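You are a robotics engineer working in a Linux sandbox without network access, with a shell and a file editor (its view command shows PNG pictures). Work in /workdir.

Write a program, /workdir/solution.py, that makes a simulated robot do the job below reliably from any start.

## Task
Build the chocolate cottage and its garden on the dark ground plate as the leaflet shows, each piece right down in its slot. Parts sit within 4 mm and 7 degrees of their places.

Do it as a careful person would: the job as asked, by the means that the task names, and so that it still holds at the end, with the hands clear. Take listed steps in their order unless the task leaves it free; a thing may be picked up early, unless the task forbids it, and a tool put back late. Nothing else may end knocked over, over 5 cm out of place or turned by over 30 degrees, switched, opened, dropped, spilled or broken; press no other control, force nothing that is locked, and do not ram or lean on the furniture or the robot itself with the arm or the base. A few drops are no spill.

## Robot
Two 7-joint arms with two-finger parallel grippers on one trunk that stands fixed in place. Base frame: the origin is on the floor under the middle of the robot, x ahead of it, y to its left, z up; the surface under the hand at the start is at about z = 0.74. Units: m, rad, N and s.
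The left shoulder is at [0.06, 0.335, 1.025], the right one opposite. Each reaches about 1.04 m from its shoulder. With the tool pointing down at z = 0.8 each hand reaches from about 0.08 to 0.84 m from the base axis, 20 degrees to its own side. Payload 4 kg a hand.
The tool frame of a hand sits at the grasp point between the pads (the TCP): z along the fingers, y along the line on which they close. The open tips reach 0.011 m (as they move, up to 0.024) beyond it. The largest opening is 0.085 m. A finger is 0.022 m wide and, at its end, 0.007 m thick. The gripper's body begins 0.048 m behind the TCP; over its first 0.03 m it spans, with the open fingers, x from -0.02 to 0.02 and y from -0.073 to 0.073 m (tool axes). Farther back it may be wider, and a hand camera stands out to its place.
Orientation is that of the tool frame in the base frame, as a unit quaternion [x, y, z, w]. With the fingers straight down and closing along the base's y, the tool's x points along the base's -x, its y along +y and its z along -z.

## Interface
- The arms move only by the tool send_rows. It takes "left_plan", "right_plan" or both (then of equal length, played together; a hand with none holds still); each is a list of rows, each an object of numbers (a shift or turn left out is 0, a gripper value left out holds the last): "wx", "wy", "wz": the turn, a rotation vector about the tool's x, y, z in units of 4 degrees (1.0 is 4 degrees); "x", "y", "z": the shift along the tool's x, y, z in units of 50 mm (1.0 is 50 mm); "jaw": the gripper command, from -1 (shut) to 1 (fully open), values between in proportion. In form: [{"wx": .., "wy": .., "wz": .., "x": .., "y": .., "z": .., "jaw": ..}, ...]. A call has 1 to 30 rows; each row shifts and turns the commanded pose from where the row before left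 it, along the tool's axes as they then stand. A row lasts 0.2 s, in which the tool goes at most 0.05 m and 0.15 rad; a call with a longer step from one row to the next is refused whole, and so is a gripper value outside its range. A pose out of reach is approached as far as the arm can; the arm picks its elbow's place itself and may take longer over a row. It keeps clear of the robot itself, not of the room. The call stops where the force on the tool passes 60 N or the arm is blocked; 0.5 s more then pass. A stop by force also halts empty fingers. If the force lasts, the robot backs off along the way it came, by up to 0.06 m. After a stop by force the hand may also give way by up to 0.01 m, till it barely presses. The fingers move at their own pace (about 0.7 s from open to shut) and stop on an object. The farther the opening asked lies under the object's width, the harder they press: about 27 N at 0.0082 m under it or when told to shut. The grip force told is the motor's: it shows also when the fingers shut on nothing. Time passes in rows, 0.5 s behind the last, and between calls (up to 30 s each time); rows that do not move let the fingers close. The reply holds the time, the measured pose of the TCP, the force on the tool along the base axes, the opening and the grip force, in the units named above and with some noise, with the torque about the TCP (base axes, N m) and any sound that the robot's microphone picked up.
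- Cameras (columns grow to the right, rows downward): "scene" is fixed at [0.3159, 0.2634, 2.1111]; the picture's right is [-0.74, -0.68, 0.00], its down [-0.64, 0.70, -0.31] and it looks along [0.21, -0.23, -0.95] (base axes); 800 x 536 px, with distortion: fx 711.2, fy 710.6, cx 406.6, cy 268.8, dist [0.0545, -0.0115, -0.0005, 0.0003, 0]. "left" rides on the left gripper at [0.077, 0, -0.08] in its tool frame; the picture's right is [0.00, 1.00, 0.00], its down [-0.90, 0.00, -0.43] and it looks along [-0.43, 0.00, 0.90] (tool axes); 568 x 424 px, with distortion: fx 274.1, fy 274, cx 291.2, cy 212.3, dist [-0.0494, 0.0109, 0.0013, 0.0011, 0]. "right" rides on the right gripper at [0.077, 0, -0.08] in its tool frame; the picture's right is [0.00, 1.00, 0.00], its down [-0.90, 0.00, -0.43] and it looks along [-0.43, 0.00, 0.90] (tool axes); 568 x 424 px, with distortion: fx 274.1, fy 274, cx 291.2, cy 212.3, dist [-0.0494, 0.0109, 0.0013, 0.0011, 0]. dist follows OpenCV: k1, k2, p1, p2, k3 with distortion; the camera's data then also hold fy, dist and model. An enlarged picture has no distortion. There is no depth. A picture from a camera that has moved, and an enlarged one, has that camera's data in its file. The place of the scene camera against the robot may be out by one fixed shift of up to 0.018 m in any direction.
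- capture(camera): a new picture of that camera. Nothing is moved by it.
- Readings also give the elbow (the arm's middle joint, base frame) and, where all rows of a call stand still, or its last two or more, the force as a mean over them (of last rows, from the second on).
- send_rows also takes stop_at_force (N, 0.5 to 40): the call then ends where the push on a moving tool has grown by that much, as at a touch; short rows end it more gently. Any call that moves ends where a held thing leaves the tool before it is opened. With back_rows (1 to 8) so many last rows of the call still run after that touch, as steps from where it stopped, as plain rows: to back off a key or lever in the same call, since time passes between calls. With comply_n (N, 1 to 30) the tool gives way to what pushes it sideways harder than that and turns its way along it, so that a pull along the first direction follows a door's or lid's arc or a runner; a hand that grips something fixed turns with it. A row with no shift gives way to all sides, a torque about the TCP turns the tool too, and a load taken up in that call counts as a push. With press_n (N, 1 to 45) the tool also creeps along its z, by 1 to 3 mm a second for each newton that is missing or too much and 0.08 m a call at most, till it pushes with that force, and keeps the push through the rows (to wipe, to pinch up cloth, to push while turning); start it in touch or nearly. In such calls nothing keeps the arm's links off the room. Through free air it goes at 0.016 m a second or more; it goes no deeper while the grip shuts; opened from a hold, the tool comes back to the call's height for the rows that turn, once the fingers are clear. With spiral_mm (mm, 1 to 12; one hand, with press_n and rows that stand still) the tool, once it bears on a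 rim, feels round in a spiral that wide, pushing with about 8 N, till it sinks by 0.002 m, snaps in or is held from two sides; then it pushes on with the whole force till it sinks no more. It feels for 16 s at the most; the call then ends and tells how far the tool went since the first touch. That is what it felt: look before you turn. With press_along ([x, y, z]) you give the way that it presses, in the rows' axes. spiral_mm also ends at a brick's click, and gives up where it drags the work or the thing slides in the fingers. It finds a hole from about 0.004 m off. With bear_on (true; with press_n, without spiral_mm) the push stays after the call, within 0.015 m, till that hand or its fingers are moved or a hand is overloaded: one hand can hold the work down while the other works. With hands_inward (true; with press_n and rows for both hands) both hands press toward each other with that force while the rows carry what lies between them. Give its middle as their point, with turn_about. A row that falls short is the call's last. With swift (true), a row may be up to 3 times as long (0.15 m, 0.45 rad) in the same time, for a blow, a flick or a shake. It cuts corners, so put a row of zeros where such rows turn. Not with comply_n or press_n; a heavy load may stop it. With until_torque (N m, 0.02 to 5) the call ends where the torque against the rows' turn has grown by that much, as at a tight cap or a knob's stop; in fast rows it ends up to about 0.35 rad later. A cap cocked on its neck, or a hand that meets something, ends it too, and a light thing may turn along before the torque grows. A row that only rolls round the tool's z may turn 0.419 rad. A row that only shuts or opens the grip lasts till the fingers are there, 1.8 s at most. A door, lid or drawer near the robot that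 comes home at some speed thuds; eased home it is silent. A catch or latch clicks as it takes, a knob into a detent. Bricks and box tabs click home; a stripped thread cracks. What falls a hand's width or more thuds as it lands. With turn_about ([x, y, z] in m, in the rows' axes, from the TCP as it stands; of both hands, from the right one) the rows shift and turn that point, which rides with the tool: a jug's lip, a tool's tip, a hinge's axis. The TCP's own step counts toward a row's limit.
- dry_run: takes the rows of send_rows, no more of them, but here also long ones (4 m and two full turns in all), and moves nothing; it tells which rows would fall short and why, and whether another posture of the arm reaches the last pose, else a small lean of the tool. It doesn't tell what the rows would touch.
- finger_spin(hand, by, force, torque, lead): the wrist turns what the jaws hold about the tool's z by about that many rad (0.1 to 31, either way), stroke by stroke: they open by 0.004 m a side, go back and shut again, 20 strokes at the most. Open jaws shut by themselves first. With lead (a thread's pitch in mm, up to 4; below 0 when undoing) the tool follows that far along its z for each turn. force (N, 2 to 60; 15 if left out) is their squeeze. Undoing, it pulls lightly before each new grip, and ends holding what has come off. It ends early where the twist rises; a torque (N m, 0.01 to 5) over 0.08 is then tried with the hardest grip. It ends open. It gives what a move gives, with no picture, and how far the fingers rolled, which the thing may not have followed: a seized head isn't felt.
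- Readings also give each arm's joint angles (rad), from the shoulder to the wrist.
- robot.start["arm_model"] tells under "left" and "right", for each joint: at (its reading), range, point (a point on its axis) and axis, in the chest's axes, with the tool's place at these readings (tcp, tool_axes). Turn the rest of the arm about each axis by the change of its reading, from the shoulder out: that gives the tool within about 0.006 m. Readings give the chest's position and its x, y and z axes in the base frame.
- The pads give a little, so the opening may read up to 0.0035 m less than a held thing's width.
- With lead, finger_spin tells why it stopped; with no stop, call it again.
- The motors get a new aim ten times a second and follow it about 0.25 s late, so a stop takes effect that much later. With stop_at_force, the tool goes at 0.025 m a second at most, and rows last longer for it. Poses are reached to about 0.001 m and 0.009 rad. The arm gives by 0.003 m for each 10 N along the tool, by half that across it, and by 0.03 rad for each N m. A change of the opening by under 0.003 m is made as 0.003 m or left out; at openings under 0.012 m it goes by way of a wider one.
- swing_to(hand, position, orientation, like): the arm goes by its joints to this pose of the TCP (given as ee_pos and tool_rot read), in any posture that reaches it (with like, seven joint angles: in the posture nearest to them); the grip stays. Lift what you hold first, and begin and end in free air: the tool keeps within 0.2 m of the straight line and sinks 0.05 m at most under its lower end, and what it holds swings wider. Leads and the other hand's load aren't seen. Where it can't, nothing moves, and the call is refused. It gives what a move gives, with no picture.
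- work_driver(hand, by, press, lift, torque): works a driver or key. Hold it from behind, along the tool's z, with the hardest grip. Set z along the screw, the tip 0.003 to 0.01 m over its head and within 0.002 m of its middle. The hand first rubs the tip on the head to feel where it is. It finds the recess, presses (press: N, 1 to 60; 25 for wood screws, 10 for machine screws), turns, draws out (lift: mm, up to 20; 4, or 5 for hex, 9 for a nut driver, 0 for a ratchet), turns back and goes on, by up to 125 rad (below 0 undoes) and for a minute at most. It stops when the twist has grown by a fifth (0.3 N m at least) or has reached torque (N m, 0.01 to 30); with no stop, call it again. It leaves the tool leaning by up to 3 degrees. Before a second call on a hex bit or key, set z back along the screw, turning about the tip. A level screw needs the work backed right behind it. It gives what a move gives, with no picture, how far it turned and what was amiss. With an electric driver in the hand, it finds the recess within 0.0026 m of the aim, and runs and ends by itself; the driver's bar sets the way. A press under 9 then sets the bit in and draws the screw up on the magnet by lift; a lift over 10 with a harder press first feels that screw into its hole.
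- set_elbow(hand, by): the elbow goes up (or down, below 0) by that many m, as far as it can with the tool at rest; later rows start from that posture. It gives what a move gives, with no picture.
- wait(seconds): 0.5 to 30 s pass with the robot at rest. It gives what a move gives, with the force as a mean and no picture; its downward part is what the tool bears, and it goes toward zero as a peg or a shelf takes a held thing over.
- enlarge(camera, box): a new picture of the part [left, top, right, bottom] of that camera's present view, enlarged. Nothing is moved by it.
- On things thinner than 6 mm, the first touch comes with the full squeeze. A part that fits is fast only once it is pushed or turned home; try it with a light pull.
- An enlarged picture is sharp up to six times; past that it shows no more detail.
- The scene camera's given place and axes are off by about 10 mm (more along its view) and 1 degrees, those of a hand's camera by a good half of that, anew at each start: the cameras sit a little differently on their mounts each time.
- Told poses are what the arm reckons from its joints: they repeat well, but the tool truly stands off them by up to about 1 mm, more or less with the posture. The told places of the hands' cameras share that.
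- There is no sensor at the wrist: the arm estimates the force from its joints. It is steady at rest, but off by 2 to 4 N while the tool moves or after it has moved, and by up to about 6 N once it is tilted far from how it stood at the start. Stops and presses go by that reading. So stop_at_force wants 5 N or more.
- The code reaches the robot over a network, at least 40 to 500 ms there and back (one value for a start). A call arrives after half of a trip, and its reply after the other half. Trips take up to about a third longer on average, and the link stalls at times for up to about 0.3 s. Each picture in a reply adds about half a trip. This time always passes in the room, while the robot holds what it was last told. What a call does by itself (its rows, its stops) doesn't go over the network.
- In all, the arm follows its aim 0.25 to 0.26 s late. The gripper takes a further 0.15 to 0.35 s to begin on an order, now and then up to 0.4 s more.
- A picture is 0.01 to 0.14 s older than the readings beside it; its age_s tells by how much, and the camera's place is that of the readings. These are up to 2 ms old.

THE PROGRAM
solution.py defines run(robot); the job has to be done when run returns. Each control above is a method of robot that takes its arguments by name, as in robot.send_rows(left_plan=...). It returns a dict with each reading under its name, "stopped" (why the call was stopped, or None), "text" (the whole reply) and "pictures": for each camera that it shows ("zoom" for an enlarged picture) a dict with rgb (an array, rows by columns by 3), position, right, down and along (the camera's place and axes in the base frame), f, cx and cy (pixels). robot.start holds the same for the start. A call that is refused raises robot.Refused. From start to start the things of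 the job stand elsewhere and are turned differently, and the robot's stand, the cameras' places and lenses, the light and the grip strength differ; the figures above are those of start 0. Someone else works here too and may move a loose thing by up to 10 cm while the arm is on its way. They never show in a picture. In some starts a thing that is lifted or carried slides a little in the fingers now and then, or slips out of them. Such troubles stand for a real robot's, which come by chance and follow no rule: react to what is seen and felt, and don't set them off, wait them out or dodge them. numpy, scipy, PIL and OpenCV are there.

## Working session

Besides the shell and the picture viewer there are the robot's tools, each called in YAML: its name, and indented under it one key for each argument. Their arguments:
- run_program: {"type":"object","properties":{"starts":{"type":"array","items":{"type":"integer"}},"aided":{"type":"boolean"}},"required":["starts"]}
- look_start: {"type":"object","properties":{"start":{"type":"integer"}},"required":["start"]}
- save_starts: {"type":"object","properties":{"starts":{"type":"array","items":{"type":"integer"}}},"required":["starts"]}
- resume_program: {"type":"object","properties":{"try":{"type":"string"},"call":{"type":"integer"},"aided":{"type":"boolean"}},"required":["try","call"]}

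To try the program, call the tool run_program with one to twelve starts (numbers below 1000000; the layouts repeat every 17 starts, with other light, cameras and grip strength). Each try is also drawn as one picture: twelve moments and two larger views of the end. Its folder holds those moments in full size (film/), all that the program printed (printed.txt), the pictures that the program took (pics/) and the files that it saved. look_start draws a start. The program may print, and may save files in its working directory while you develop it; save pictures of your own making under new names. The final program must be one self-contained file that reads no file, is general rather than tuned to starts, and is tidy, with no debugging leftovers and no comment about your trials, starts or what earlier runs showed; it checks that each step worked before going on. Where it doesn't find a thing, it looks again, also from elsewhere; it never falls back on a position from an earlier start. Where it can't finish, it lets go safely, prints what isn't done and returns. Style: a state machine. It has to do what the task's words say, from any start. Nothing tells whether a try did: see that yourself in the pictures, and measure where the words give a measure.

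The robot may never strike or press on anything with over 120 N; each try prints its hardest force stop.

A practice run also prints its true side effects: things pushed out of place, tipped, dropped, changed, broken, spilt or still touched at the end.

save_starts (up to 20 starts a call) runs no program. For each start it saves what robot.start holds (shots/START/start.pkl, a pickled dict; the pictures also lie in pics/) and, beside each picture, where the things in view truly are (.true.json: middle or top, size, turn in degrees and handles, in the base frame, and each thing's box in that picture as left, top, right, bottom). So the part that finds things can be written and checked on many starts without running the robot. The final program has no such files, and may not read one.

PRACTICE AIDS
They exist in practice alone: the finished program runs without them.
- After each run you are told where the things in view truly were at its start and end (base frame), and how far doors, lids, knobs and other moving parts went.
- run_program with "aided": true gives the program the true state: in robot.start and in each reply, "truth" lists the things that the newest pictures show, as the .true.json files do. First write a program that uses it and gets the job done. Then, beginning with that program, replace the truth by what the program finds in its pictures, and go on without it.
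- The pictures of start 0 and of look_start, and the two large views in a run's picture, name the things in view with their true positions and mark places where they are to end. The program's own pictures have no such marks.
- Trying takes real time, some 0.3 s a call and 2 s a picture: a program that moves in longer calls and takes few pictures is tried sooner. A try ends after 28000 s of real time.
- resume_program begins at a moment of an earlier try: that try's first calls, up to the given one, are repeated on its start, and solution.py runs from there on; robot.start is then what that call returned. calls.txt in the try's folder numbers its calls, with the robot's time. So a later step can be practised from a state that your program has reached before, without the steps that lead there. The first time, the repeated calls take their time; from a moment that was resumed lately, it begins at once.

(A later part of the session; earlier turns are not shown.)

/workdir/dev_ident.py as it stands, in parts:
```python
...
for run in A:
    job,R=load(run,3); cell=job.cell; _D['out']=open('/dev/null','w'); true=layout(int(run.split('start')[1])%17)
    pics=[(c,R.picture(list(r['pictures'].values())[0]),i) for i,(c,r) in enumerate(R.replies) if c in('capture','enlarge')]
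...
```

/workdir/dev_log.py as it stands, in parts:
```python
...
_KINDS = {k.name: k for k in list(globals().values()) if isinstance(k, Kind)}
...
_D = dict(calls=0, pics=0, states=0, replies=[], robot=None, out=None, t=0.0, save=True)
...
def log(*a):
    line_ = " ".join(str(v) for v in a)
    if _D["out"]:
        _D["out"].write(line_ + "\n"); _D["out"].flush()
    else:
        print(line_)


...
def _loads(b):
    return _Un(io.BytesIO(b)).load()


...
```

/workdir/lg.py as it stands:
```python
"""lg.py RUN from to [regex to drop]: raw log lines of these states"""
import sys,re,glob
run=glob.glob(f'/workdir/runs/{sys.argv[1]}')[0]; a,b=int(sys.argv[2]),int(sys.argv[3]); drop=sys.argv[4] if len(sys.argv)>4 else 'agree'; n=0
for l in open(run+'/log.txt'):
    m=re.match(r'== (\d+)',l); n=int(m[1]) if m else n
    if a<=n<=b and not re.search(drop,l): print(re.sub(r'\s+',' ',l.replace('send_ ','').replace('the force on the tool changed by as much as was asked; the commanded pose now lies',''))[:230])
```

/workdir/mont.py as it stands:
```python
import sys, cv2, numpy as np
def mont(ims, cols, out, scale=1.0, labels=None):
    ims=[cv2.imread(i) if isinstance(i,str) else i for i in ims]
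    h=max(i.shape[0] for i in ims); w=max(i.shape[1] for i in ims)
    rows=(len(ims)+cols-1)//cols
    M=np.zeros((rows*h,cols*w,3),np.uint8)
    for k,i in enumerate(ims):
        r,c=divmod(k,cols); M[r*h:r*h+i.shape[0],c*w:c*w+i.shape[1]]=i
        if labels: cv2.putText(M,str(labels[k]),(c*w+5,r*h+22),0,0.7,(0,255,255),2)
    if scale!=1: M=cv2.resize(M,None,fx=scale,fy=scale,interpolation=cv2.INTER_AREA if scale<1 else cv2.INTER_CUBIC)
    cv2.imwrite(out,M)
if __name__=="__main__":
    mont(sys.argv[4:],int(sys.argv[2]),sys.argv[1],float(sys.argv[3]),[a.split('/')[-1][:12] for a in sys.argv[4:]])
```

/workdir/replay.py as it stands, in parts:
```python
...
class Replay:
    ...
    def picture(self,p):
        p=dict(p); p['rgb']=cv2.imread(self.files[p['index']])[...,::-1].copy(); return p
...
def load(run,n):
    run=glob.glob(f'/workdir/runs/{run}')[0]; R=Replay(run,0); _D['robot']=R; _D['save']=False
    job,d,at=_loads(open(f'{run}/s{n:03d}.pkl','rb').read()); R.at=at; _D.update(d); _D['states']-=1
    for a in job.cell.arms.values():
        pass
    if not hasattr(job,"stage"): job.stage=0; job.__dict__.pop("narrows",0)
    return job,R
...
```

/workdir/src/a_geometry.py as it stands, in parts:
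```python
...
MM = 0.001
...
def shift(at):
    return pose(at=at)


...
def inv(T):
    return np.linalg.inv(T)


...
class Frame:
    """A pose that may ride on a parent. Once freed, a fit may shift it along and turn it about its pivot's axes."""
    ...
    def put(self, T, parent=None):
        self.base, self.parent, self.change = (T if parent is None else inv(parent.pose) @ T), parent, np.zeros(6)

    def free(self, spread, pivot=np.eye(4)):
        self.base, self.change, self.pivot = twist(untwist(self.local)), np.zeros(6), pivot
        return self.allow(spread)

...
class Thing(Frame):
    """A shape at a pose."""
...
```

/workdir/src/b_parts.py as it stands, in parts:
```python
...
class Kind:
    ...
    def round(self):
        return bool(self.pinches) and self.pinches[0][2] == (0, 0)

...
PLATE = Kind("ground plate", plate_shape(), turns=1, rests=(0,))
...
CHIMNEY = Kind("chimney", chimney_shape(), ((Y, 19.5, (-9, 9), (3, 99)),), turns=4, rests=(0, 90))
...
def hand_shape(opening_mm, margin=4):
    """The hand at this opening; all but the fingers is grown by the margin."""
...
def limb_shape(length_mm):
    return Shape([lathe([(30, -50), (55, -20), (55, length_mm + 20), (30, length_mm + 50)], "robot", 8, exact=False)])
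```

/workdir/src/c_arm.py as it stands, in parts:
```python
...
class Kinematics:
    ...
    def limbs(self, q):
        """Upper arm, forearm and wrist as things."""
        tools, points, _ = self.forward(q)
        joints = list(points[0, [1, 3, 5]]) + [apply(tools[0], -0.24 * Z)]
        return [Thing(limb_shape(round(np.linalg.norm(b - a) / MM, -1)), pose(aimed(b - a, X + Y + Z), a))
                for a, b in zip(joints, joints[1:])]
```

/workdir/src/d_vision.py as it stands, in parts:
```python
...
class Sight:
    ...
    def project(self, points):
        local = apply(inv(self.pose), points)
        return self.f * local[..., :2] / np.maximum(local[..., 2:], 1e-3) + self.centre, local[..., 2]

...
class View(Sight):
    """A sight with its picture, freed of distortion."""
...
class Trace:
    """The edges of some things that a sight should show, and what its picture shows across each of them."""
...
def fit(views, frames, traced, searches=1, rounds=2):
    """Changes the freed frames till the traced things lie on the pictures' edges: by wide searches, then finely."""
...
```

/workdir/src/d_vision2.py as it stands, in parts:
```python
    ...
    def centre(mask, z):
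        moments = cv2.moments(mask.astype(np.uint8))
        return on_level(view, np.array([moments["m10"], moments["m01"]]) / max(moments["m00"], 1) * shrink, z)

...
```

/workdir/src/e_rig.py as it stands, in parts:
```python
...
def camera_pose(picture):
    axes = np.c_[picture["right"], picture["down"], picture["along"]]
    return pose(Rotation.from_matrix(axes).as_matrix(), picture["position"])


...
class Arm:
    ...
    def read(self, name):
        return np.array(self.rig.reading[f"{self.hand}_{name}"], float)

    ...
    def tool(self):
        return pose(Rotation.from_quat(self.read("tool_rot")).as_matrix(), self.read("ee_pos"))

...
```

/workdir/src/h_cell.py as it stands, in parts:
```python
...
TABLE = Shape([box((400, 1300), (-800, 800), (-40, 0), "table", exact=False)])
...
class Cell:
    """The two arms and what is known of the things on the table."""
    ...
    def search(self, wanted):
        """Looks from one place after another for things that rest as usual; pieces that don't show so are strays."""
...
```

run_program:
  starts: [8]
  aided: true

```text
start 8: the program ran to its end; ended at 304 s after 140 calls; force stops 0; side effects: none; picture: runs/022_start8/film.png
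truly, at the start (base frame, m): chocolate ground plate middle [0.685, -0.059, 0.748], turned -81.0 degrees; chocolate gable middle [0.723, 0.297, 0.792], turned -89.0 degrees; chocolate gable middle [0.673, 0.296, 0.792], turned -89.0 degrees; chocolate side wall middle [0.623, 0.295, 0.775], turned -89.0 degrees; chocolate side wall middle [0.573, 0.295, 0.775], turned -89.0 degrees; pink chocolate door middle [0.575, 0.175, 0.77], turned -89.0 degrees; chocolate chimney middle [0.71, 0.177, 0.799], turned -89.0 degrees; toadstool stalk middle [0.64, 0.176, 0.76], turned -89.0 degrees; lower tree half middle [0.648, -0.298, 0.787], turned -88.0 degrees; upper tree half middle [0.652, -0.388, 0.794], turned -88.0 degrees; chocolate fence middle [0.598, -0.3, 0.762], turned -88.0 degrees; chocolate fence middle [0.602, -0.39, 0.762], turned -88.0 degrees; chocolate fence middle [0.548, -0.302, 0.762], turned -88.0 degrees; chocolate roof middle [0.757, -0.288, 0.749], turned -83.0 degrees; chocolate roof middle [0.774, -0.384, 0.749], turned -75.0 degrees; wafer roll middle [0.67, -0.489, 0.745], turned -117.0 degrees
truly, at the end (base frame, m): chocolate ground plate middle [0.685, -0.059, 0.748], turned -81.0 degrees; chocolate gable middle [0.723, 0.297, 0.792], turned -89.0 degrees; chocolate gable middle [0.673, 0.296, 0.792], turned -89.0 degrees; chocolate side wall middle [0.623, 0.295, 0.775], turned -89.0 degrees; chocolate side wall middle [0.573, 0.295, 0.775], turned -89.0 degrees; pink chocolate door middle [0.575, 0.175, 0.77], turned -89.0 degrees; chocolate chimney middle [0.71, 0.177, 0.799], turned -89.0 degrees; toadstool stalk middle [0.64, 0.176, 0.76], turned -89.0 degrees; lower tree half middle [0.648, -0.298, 0.787], turned -88.0 degrees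; upper tree half middle [0.652, -0.388, 0.794], turned -88.0 degrees; chocolate fence middle [0.598, -0.3, 0.762], turned -88.0 degrees; chocolate fence middle [0.602, -0.39, 0.762], turned -88.0 degrees; chocolate fence middle [0.548, -0.302, 0.762], turned -88.0 degrees; chocolate roof middle [0.652, -0.029, 0.766], turned -78.0 degrees; chocolate roof middle [0.774, -0.384, 0.749], turned -75.0 degrees; wafer roll middle [0.67, -0.489, 0.745], turned -117.0 degrees
  tool went [28.9  0.5 -0.1] [-5.1  0.   5.6]
DRAG roof tilt 0 press 5 asked [30.  0.  0.] went [3. 0. 0.] turn 0.0
  tool went [-26.7   0.3   0. ] [4.8 1.9 7.1]
DRAG roof tilt 0 press 8 asked [-30.  -0.  -0.] went [-25.   0.   0.] turn 0.0
  tool went [ 1.  28.7 -0.1] [-2.  -2.5  6.5]
DRAG roof tilt 30 press 6 asked [ 0. 30.  0.] went [ 1. 14.  0.] turn 0.0
DRAG roof tilt 30 plain 5 asked [ -0. -30.  -0.] went [0. 0. 0.] turn 0.0
  tool went [29.   1.4 -0.2] [-3.8 -1.   6.1]
DRAG roof tilt 40 press 6 asked [30.  0.  0.] went [11.  2.  0.] turn 0.0
  tool went [-27.2  -0.3  -0.4] [ 3.1 -0.4  5.4]
DRAG roof tilt 40 press 6 asked [-30.  -0.  -0.] went [-14.   0.   0.] turn 0.0
  tool went [-150.1   -3.   -39.6] [-0.6 -1.4  5.3]
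DRAG roof tilt 20 press 6 asked [-150.   -0.   -0.] went [-1.  2.  0.] turn 2.0
  tool went [18.6  0.8 -0.5] [-5.7 -1.   6.4]
DRAG roof tilt 10 press 6 asked [20.  0.  0.] went [15.  0.  0.] turn 0.0
  tool went [  1.9 -29.8   0.7] [1.  0.9 6.3]
DRAG roof tilt 10 press 6 asked [ -0. -30.  -0.] went [  0. -15.   0.] turn 1.0
END t 303.7 calls 140 pics 45 cpu 15
```

```bash
cd /workdir; python3 - <<'EOF'
import pickle
r=pickle.load(open('runs/020_start40/replies.pkl','rb'))
for c,x in r[400:]:
    if c=='enlarge':
        print(x.keys()); print(x['truth'][:3]); print({k:v for k,v in x['pictures']['zoom'].items()}); break
EOF
for s in 33 34 35 36 37 38 39 40; do echo "--- $s"; grep -E "INJECT|SETBACK|SURVEY" runs/020_start$s/log.txt | cut -c1-110 | awk '{printf "%s | ", $0} END {print ""}' | sed 's/  */ /g; s/call [0-9]* t [0-9]* cpu//g; s/SETBACK//g' | cut -c1-1500; done
```

```text
dict_keys(['stopped', 'text', '2.11 times; it has an f, cx and cy of its own', 'truth', 'pictures'])
[{'name': 'chocolate ground plate', 'centre': [0.682, -0.074, 0.748], 'size': [0.264, 0.204, 0.017], 'yaw': -94.0, 'tilt': 0, 'foot_top_z': [0.74, 0.757]}, {'name': 'chocolate gable', 'centre': [0.655, -0.077, 0.796], 'size': [0.107, 0.008, 0.096], 'yaw': -94.0, 'tilt': 4, 'foot_top_z': [0.748, 0.844]}, {'name': 'chocolate gable', 'centre': [0.756, -0.084, 0.796], 'size': [0.107, 0.008, 0.096], 'yaw': -94.0, 'tilt': 8, 'foot_top_z': [0.748, 0.844]}]
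{'position': array([ 0.7214, -0.211 ,  0.938 ]), 'right': array([ 0.0081,  1.    , -0.0057]), 'down': array([ 6.247e-01, -5.000e-04,  7.808e-01]), 'along': array([ 0.7808, -0.0099, -0.6247]), 'f': 578.9, 'cx': 270.6, 'cy': 211.6, 'age_s': 0.123, 'index': 136}
--- 33
== 1 SURVEY [back gable]  0 | INJECT roof [ 728.2 -203.7 906.7] yaw -96.5 tilt 27.4 |  the roof was let fall | == 69 SURVEY [right roof]  86 | == 71 SURVEY [right roof]  94 |  the roof is not where it was | == 85 SURVEY [left roof]  115 | INJECT roof [ 825.1 -335.1 768.7] yaw -128.1 tilt 0.3 |  the roof was let fall | == 91 SURVEY [left roof]  121 | INJECT chimney top [722.2 145.8 860.6] yaw 161.9 tilt 1.4 |  the chimney top was let fall | == 110 SURVEY [chimney top]  143 | INJECT wafer roll [ 734.7 -497.2 765.2] yaw -68.8 tilt 89.9 |  the wafer roll was let fall | == 125 SURVEY [wafer roll]  249 | INJECT toadstool stalk [688.4 209.8 781.3] yaw 38.7 tilt 0.2 |  the toadstool stalk was let fall | == 139 SURVEY [toadstool stalk]  278 | INJECT toadstool hat [873.7 102.2 818.8] yaw 28.5 tilt 0.4 |  the toadstool hat was let fall | == 162 SURVEY [toadstool hat]  353 |  the upper tree half slipped out of the right hand | == 178 SURVEY [upper tree half]  391 |  no grip takes the upper tree half to its place |  no grip takes the upper tree half to its place |  no grip takes the upper tree half to its place |  no grip takes the upper tree half to its place |  no grip takes the upper tree half to its place | 
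--- 34
== 1 SURVEY [back gable]  0 | INJECT roof [ 740.4 -101.1 909.6] yaw -95.4 tilt 40.0 |  the roof was let fall | == 69 SURVEY [right roof]  87 |  the roof is not found | == 72 SURVEY [right roof]  129 |  the roof is not found | == 75 SURVEY [right roof]  182 |  no grip takes the right roof to its place |  no grip takes the right roof to its place |  no grip takes the right roof to its place | 
--- 35
== 1 SURVEY [back gable]  0 | INJECT roof [738.4 -45.6 914.4] yaw -64.4 tilt 39.9 |  the roof was let fall | == 68 SURVEY [right roof]  86 | INJECT roof [ 871.4 -384.1 769.2] yaw -96.9 tilt 0.1 |  the roof was let fall | == 82 SURVEY [left roof]  136 | INJECT chimney top [739.5 238.2 793.2] yaw 163.8 tilt 2.0 |  the chimney top was let fall | == 101 SURVEY [chimney top]  169 | INJECT wafer roll [ 786.2 -480.7 766.4] yaw 90.5 tilt 90.1 |  the wafer roll was let fall | == 115 SURVEY [wafer roll]  285 | INJECT toadstool stalk [608.9 213.2 781.4] yaw 41.7 tilt 0.6 |  the toadstool stalk was let fall | == 129 SURVEY [toadstool stalk]  316 |  the toadstool stalk is not found | == 132 SURVEY [toadstool stalk]  374 |  the toadstool stalk is not found | == 135 SURVEY [toadstool stalk]  427 |  the toadstool stalk is not found | == 138 SURVEY [toadstool stalk]  486 |  the toadstool stalk is not found | == 141 SURVEY [toadstool stalk]  546 |  the toadstool stalk is not found | 
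--- 36
== 1 SURVEY [back gable]  0 | INJECT roof [723.4 -74.7 909.7] yaw -84.8 tilt 39.7 |  the roof was let fall | == 72 SURVEY [right roof]  79 | INJECT roof [ 892.2 -366. 767.6] yaw -114.1 tilt 0.1 |  the roof was let fall | == 86 SURVEY [left roof]  99 |  the roof slipped out of the left hand | == 94 SURVEY [left roof]  107 |  the roof is not where it was | == 99 SURVEY [left roof]  116 |  the roof is not found | == 102 SURVEY [left roof]  163 |  no grip takes the left roof to its place | 
--- 37
== 1 SURVEY [back gable]  0 | INJECT roof [760.2 -74.8 919.5] yaw -78.6 tilt 39.9 |  the roof was let fall | == 68 SURVEY [right roof]  88 | == 79 SURVEY [back gable]  104 |  the plate is not where it was | == 88 SURVEY [back gable]  137 |  the ground plate is not found | == 91 SURVEY [back gable]  151 |  the ground plate is not found | == 94 SURVEY [back gable]  164 |  the ground plate is not found | 
--- 38
== 1 SURVEY [back gable]  0 | INJECT roof [724.4 -48.8 908.3] yaw -99.8 tilt 40.0 |  the roof was let fall | == 71 SURVEY [right roof]  93 | == 73 SURVEY [back gable]  101 | INJECT roof [ 788.1 -371.4 769.2] yaw -66.7 tilt 0.1 |  the roof was let fall | == 91 SURVEY [left roof]  127 | INJECT chimney top [709.8 143.7 866.2] yaw 160.8 tilt 1.5 |  the chimney top was let fall | == 110 SURVEY [chimney top]  148 | INJECT wafer roll [ 755.9 -487.8 765.1] yaw -68.0 tilt 89.9 |  the wafer roll was let fall | == 124 SURVEY [wafer roll]  237 | INJECT toadstool stalk [620.8 204.9 778.8] yaw -133.3 tilt 0.3 |  the toadstool stalk was let fall | == 138 SURVEY [toadstool stalk]  268 |  the toadstool stalk is not found | == 141 SURVEY [toadstool stalk]  329 | INJECT toadstool hat [817.9 210. 819.2] yaw -14.4 tilt 0.1 |  the toadstool hat was let fall | == 163 SURVEY [toadstool hat]  390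 | INJECT upper tree half [ 725.3 -125.3 945.5] yaw 15.1 tilt 20.9 |  the upper tree half was let fall | == 178 SURVEY [upper tree half]  414 | == 180 SURVEY [chimney]  421 |  the chimney is not found | == 183 SURVEY [chimney]  478 |  the chimney is not found | == 186 SURVEY [chimney]  550 |  the chimney is not found | == 189 SURVEY [chimney]  603 |  the chimney is not found | == 192 SURVEY [chimney]  651 |  the chimney is not found | 
--- 39
== 1 SURVEY [back gable]  0 |  the gable slipped out of the left hand | == 7 SURVEY [back gable]  17 |  the roof is no longer where it was | == 74 SURVEY [right roof]  96 | INJECT roof [ 714.9 -174.5 933.7] yaw -105.0 tilt 22.3 |  the roof was let fall | == 81 SURVEY [right roof]  99 |  no grip takes the right roof to its place |  no grip takes the right roof to its place |  no grip takes the right roof to its place | 
--- 40
== 1 SURVEY [back gable]  0 | INJECT roof [ 703.7 -102.5 908.2] yaw -94.0 tilt 39.9 |  the roof was let fall | == 69 SURVEY [right roof]  95 |  the roof is not found | == 72 SURVEY [right roof]  136 |  the roof is not found | == 75 SURVEY [right roof]  180 | == 77 SURVEY [front gable]  186 | == 79 SURVEY [back gable]  194 |  no grip takes the right roof to its place | 
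```

```bash
mkdir -p /workdir/hunts; cd /workdir; cat > dev_hunts.py <<'EOF'
"""dev_hunts.py RUN:STATE...: stores the first views of recorded hunts with the true places"""
import sys; A=sys.argv[1:]; sys.argv=['x']
exec(open('/workdir/replay.py').read().split("if __name__")[0])
NAME={'gable':'gable','side wall':'side wall','door':'door','chimney':'chocolate chimney','roof':'roof','fence':'fence','lower tree half':'lower tree','upper tree half':'upper tree','toadstool stalk':'stalk','chimney top':'top','toadstool hat':'hat','wafer roll':'wafer'}
for a in A:
    run,n=a.split(':'); n=int(n); job,R=load(run,n); cell=job.cell
    pieces=[t for t in cell.missing if t in cell.strays]
    if not pieces: print(a,'no stray'); continue
    piece=pieces[0]; end=_loads(open(f'/workdir/runs/{run}/s{n+1:03d}.pkl','rb').read())[2]
    views=[]; trues={}
    for k in range(R.at,end):
        c,r=R.replies[k]
        if isinstance(r,str): continue
        if 'left_ee_pos' in r: cell.rig.reading=r
        if c in('capture','enlarge') and len(views)<12:
            p=list(r['pictures'].values())[0]
            arm=min(cell.arms.values(),key=lambda arm:np.linalg.norm((arm.tool@arm.nominal)[:3,3]-p['position']))
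            pic=R.picture(p); st=Frame(camera_pose(pic)@inv(arm.nominal))
            v=View(pic,st,arm.mount,cell.things+[q for e in cell.arms.values() for q in e.body]); st.free(cell.doubt,arm.mount.local)
            fit([v],[st],cell.things,rounds=1)
            hands=[(round(e.opening/MM),e.tool,[ (l.shape.high[2],l.pose) for l in e.model.limbs(e.joints)]) for e in cell.arms.values()]
            views.append(dict(rgb=v.rgb.round().astype(np.uint8),f=v.f,cx=v.centre[0],cy=v.centre[1],station=st.local,mount=arm.mount.local,hands=hands,zoom=c=='enlarge'))
            for t in r.get('truth') or []: trues[t['name'],tuple(t['centre'])]=t
    mine=[t for t in trues.values() if NAME[piece.kind.name] in t['name'] and (piece.kind is not CHIMNEY or 'top' not in t['name'])]
    known=[t.middle for t in cell.things if t.kind is piece.kind]+[np.zeros(3)]
    mine.sort(key=lambda t:-cdist([t['centre']],known).min())
    true=mine[0] if mine and cdist([mine[0]['centre']],known).min()>0.012 else None
    things=[(t.kind.name,t.pose,t.parent.kind.name if t.parent else None) for t in cell.things]
    pickle.dump(dict(kind=piece.kind.name,last=piece.middle,things=things,level=cell.level,views=views,true=true,trues=list(trues.values())),open(f'/workdir/hunts/{run}_{n}.pkl','wb'))
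    print(a,piece.kind.name,'last',piece.middle*1000,'true',true and (true['centre'],true['tilt']),''.join('z' if v['zoom'] else 'w' for v in views),flush=True)
EOF
L=""; for r in 016 017 018; do for d in runs/${r}_start*; do b=$(basename $d); for n in $(grep -A3 "slipped out\|is not seen\|not in its place" $d/log.txt | grep -E "^== [0-9]+ RECOVER" | awk '{print $2+2}'); do L="$L $b:$n"; done; done; done; echo $L
export OMP_NUM_THREADS=1
python3 dev_hunts.py 020_start33:{69,91,110,125,139,162,178} 020_start34:{69,75} 020_start35:{68,82,101,115,129} 020_start36:{72,86,94,99,102} > /tmp/h1.txt 2>&1 &
python3 dev_hunts.py 020_start37:{68,79} 020_start38:{71,73,91,110,124,138,141,163,178,180} 020_start39:{7,81} 020_start40:{69,75,77,79} > /tmp/h2.txt 2>&1; wait; cat /tmp/h1.txt /tmp/h2.txt
```

```text
016_start2:75 016_start6:34 016_start8:59 016_start8:106 018_start25:155 018_start26:82 018_start28:108 018_start28:115 018_start29:38 018_start29:160
020_start33:69 roof last [ 727.14 -161.87  977.42] true ([0.705, -0.229, 0.75], 2) wwwzzzzzzz
020_start33:91 roof last [ 825.43 -335.26  839.27] true ([0.819, -0.339, 0.749], 0) wwwzzz
020_start33:110 chimney top last [709.43 154.97 929.43] true None wwwzzzwwwzzz
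020_start33:125 wafer roll last [ 734.85 -496.28  835.44] true ([0.735, -0.497, 0.745], 90) wwwzzz
020_start33:139 toadstool stalk last [687.81 209.91 850.92] true ([0.693, 0.213, 0.762], 33) wwwzzz
020_start33:162 toadstool hat last [853.56  95.55 888.78] true None wwwzzz
020_start33:178 upper tree half last [ 694.82 -261.84  935.36] true ([0.782, -0.199, 0.752], 79) wwwzzz
020_start34:69 roof last [739.05 -60.41 979.52] true ([0.76, -0.013, 0.766], 0) wwwzzzwwwzzz
020_start34:75 roof last [739.35 -60.41 749.02] true ([0.76, -0.013, 0.766], 0) wwwzzzwwwzzz
020_start35:68 roof last [737.71  -3.96 984.46] true ([0.69, 0.049, 0.784], 28) wwwzzzwwwzzz
020_start35:82 roof last [ 871.69 -384.65  839.23] true ([0.87, -0.381, 0.749], 0) wwwzzz
020_start35:101 chimney top last [739.91 238.49 864.12] true None wwwzzz
020_start35:115 wafer roll last [ 785.75 -481.34  836.57] true ([0.785, -0.481, 0.745], 90) wwwzzz
020_start35:129 toadstool stalk last [608.85 212.45 851.79] true ([0.609, 0.213, 0.76], 0) wwwzzzwwwzzz
020_start36:72 roof last [722.75 -33.91 979.8 ] true ([0.72, -0.029, 0.827], 35) wwwzzz
020_start36:86 roof last [ 892.57 -366.38  837.57] true ([0.888, -0.363, 0.749], 0) wwwzzz
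020_start36:94 roof last [711.47   8.34 893.59] true ([0.704, 0.039, 0.766], 0) wwwzzz
020_start36:99 roof last [ 988.62 -222.25  786.08] true ([0.704, 0.039, 0.766], 0) wwwzzzzzwwwz
020_start36:102 roof last [ 860.15 -222.25  748.66] true ([0.704, 0.039, 0.766], 0) wwwzzzzz
020_start37:68 roof last [759.6  -34.31 989.6 ] true ([0.728, 0.079, 0.763], 156) wwwzzz
020_start37:79 gable last [804.27 -43.54 796.08] true ([0.804, -0.042, 0.796], 4) wwwzzzwwwzzz
020_start38:71 roof last [722.58  -7.16 978.67] true ([0.768, 0.079, 0.766], 0) wwwzzzzzzz
020_start38:73 gable last [776.36 -34.77 795.71] true ([0.776, -0.035, 0.796], 4) wwwzzz
020_start38:91 roof last [ 788.36 -371.37  838.56] true ([0.788, -0.367, 0.749], 0) wwwzzz
020_start38:110 chimney top last [697.01 152.18 935.83] true None wwwzzzwwwzzz
020_start38:124 wafer roll last [ 755.12 -487.7   834.62] true ([0.758, -0.486, 0.745], 90) wwwzzz
020_start38:138 toadstool stalk last [620.71 204.23 849.07] true ([0.616, 0.205, 0.763], 23) wwwzzzzzzwww
020_start38:141 toadstool stalk last [620.71 204.23 756.17] true ([0.616, 0.205, 0.763], 23) wwwzzzzzzzzz
020_start38:163 toadstool hat last [798.17 203.05 889.11] true None wwwzzz
020_start38:178 upper tree half last [ 762.79 -125.01 1015.36] true ([0.776, -0.258, 0.743], 90) wwwzzzzzzz
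020_start38:180 chimney top last [735.53 -90.67 858.04] true None wwwzzzzzwwwz
020_start39:7 gable last [674.5  348.56 923.  ] true ([0.673, 0.356, 0.796], 8) wwwzzz
020_start39:81 roof last [ 713.32 -133.54 1003.92] true ([0.734, -0.176, 0.758], 39) wwwzzz
020_start40:69 roof last [702.39 -61.62 977.83] true ([0.705, 0.015, 0.766], 0) wwwzzzwwwzzz
020_start40:75 roof last [702.69 -61.62 749.09] true ([0.705, 0.015, 0.766], 0) wwwzzzzz
020_start40:77 gable last [655.74 -76.26 795.73] true ([0.655, -0.077, 0.796], 4) wwwzzzzz
020_start40:79 gable last [756.57 -83.71 796.49] true ([0.756, -0.084, 0.796], 8) wwwzzz
```

```bash
cd /workdir; export OMP_NUM_THREADS=1; python3 dev_hunts.py 016_start2:75 016_start6:34 016_start8:59 016_start8:106 018_start25:155 018_start26:82 018_start28:108 018_start28:115 018_start29:38 018_start29:160 2>&1 | tail -12
for a in 33:110 33:162 35:101 38:110 38:163; do s=${a%:*}; n=${a#*:}; python3 - <<EOF
import re
L=open('runs/020_start$s/log.txt').read(); i=L.index('== $n '); print('$a',re.search(r'    AT .*',L[i:])[0])
EOF
done; python3 lg.py 020_start36 96 98 | cut -c1-200
```

```text
Traceback (most recent call last):
  File "/workdir/dev_hunts.py", line 7, in <module>
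    pieces=[t for t in cell.missing if t in cell.strays]
                                            ^^^^^^^^^^^
AttributeError: 'Cell' object has no attribute 'strays'
33:110     AT chimney top [712.2 215.1 760.9] yaw 10.1 tilt 179.3
33:162     AT toadstool hat [844.9 122.5 748.9] yaw 107.6 tilt 168.6
35:101     AT chimney top [777.7 325.7 749.2] yaw -117.3 tilt 89.9
38:110     AT chimney top [731.8 145.3 748.4] yaw 93.1 tilt 89.1
38:163     AT toadstool hat [811.2 207.4 748.9] yaw -76.6 tilt 0.8
== 96 LOCATE [left roof] call 489 t 1008 cpu 115 
 490 swing r n0 [ 912.1 -192.3 923.7] F [0. 1. 1.] open 85.1 0.0 t 1019 dq 0.07 
 491 r n1 [ 912.4 -192.2 915.6] F [0. 2. 2.] open 85.1 0.0 t 1020 
 SETBACK the roof is not where it was 
== 97 RECOVER [left roof] call 492 t 1020 cpu 116 
== 98 CHOOSE [left roof] call 492 t 1020 cpu 116 
```

```bash
cd /workdir; export OMP_NUM_THREADS=1; python3 lg.py 020_start36 94 96 | cut -c1-200 | tail -22; python3 dev_hunts.py 018_start25:155 018_start26:82 018_start28:108 018_start28:115 018_start29:38 018_start29:160 2>&1 | tail -12
python3 - <<'EOF'
import pickle
for n,c in {'33_110':[712.2,215.1,760.9],'33_162':[844.9,122.5,748.9],'35_101':[777.7,325.7,749.2],'38_110':[731.8,145.3,748.4],'38_163':[811.2,207.4,748.9]}.items():
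    f=f'/workdir/hunts/020_start{n}.pkl'; d=pickle.load(open(f,'rb')); d['true']=dict(centre=[v/1000 for v in c],tilt=-1); pickle.dump(d,open(f,'wb'))
EOF
ls hunts | wc -l; du -sh hunts
```

```text
 477 swing l n0 [ 552. 59.1 1000.7] F [-2. -1. -2.] open 85.1 0.0 t 966 dq 0.05 
 478 l n3 [595.6 34. 951. ] F [-2. 0. -1.] open 85.1 0.0 t 967 
 480 r n1 jaw [ 399.7 -400.2 1020.2] F [1. 0. 1.] open 85.1 0.1 t 969 
 481 swing r n0 [ 707. -131.4 915.6] F [ 1. -0. 1.] open 85.1 0.0 t 978 dq 0.04 
 483 swing l n0 [799.1 -72.2 946.5] F [-1. 2. -1.] open 85.1 0.2 t 984 dq 0.01 
 485 swing l n0 [ 400.1 400.1 1020.1] F [-0. 1. -2.] open 85.1 0.2 t 989 dq 0.01 
 486 swing r n0 [ 824.5 -198.9 938.9] F [ 2. 1. -0.] open 85.1 0.0 t 992 dq 0.01 
 488 swing r n0 [ 815.1 -155.7 938.2] F [ 0. -1. 1.] open 85.1 0.1 t 1008 dq 0.03 
 ground plate [699.6 -48.9 748.4] yaw -84.9 tilt 0.0 
 house rack [631.2 251.9 745.9] yaw -80.5 tilt 0.0 
 garden rack [ 602.4 -335.7 745.9] yaw -96.2 tilt 0.0 
 roof [ 976.5 -215.3 786.1] yaw -164.8 tilt 54.7 
 wafer roll [ 696.7 -486.2 745.4] yaw 124.8 tilt 90.0 
 toadstool hat [847.2 218. 749.5] yaw -0.5 tilt 0.0 
 chimney top [927.9 278.1 749. ] yaw 0.1 tilt 0.0 
 level 0.7399121634547925 [-0.98 3.95 7.6 -0.28 0.71 -0.47] [-3.29 -1.95 -9.16 0.08 0. 0.88] 
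== 95 CHOOSE [left roof] call 489 t 1008 cpu 112 
 PLAN 9.2 right w57 tilt 44 back 35 rise 70 -> left w57 tilt 42 back 35 rise 72 MEET [665. 97. 864.] cpu 3.9 
== 96 LOCATE [left roof] call 489 t 1008 cpu 115 
 490 swing r n0 [ 912.1 -192.3 923.7] F [0. 1. 1.] open 85.1 0.0 t 1019 dq 0.07 
 491 r n1 [ 912.4 -192.2 915.6] F [0. 2. 2.] open 85.1 0.0 t 1020 
 SETBACK the roof is not where it was 
018_start25:155 fence last [ 602.05 -388.91  833.12] true ([0.601, -0.39, 0.762], 0) wwwzzz
018_start26:82 roof last [ 852.19 -357.77  818.64] true ([0.853, -0.354, 0.749], 0) wwwzzz
018_start28:108 wafer roll last [683.96 -58.75 848.72] true ([0.683, -0.058, 0.848], 90) wwwzzz
018_start28:115 wafer roll last [684.96 -65.57 972.73] true ([0.683, -0.058, 0.848], 90) wwwzzzzz
018_start29:38 side wall last [673.7  295.32 905.53] true ([0.664, 0.321, 0.783], 0) wwwzzzwwwzzz
018_start29:160 fence last [ 637.52 -381.78  817.53] true ([0.602, -0.347, 0.77], 0) wwwzzz
43
246M	hunts
```

```bash
cd /workdir; cat > dev_hunts2.py <<'EOF'
"""dev_hunts2.py part parts [name filters]: the search on the stored hunts"""
import sys; A=sys.argv[1:]; sys.argv=['x']
exec(open('/workdir/replay.py').read().split("if __name__")[0])
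_D['out']=open('/dev/null','w')
def hunt_case(f):
    d=pickle.load(open(f,'rb')); cell=Cell.__new__(Cell); cell.table=Thing(TABLE,shift(Z*d['level'])); inv_=[]
    for name,T,parent in d['things']:
        t=Thing(_KINDS[name].shape,T,None,_KINDS[name]); inv_.append(t)
    for t,(name,T,parent) in zip(inv_,d['things']):
        if parent: t.put(T,[p for p in inv_ if p.kind.name==parent][0])
    kind=_KINDS[d['kind']]; piece=Thing(kind.shape,shift(d['last']-kind.shape.middle),kind=kind)
    cell.inventory=inv_+[piece]; cell.missing=[piece]; cell.strays={piece}; cell.plate=[t for t in inv_ if t.kind is PLATE][0]
    views=[]
    for v in d['views']:
        body=[q for o,T,limbs in v['hands'] for q in [Thing(hand_shape(o),T)]+[Thing(limb_shape(round(h/MM-50,-1)),P) for h,P in limbs]]
        w=View(dict(rgb=v['rgb'],f=v['f'],cx=v['cx'],cy=v['cy']),Frame(v['station']),Frame(v['mount']),cell.things+body); w.zoom=v['zoom']; views.append(w)
    return d,cell,piece,views
def files():
    return [f for k,f in enumerate(f for f in sorted(glob.glob('/workdir/hunts/*.pkl')) if not A[2:] or any(a in f for a in A[2:])) if k%int(A[1])==int(A[0])]
def show(views,kind,poses,path,scale=0.8):
    ims=[]
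    for v in views:
        im=np.clip(v.rgb*1.5,0,255).astype(np.uint8)[...,::-1].copy()
        for k,T in list(enumerate(poses[:3]))[::-1]:
            for p in Trace(v,[Thing(kind.shape,T,kind=kind)]).pixels: cv2.circle(im,tuple(np.rint(p).astype(int)),1,[(0,255,0),(0,255,255),(255,0,255)][k],-1)
        ims.append(im)
    mont(ims,3,path,scale)
EOF
cat > /tmp/t30.py <<'EOF'
exec(open('/workdir/dev_hunts2.py').read())
ims=[]
for f in files():
    d,cell,piece,views=hunt_case(f)
    for v in views[:3]:
        im=np.clip(v.rgb*1.3,0,255).astype(np.uint8)[...,::-1].copy(); p=v.project(np.array(d['true']['centre']))[0]; cv2.circle(im,tuple(p.astype(int)),5,(0,255,0),1); ims.append(im)
mont(ims,3,'/workdir/v/m.png',0.9)
EOF
OMP_NUM_THREADS=1 python3 /tmp/t30.py 0 1 36_94 34_69 40_69
```

```text
(no output)
```

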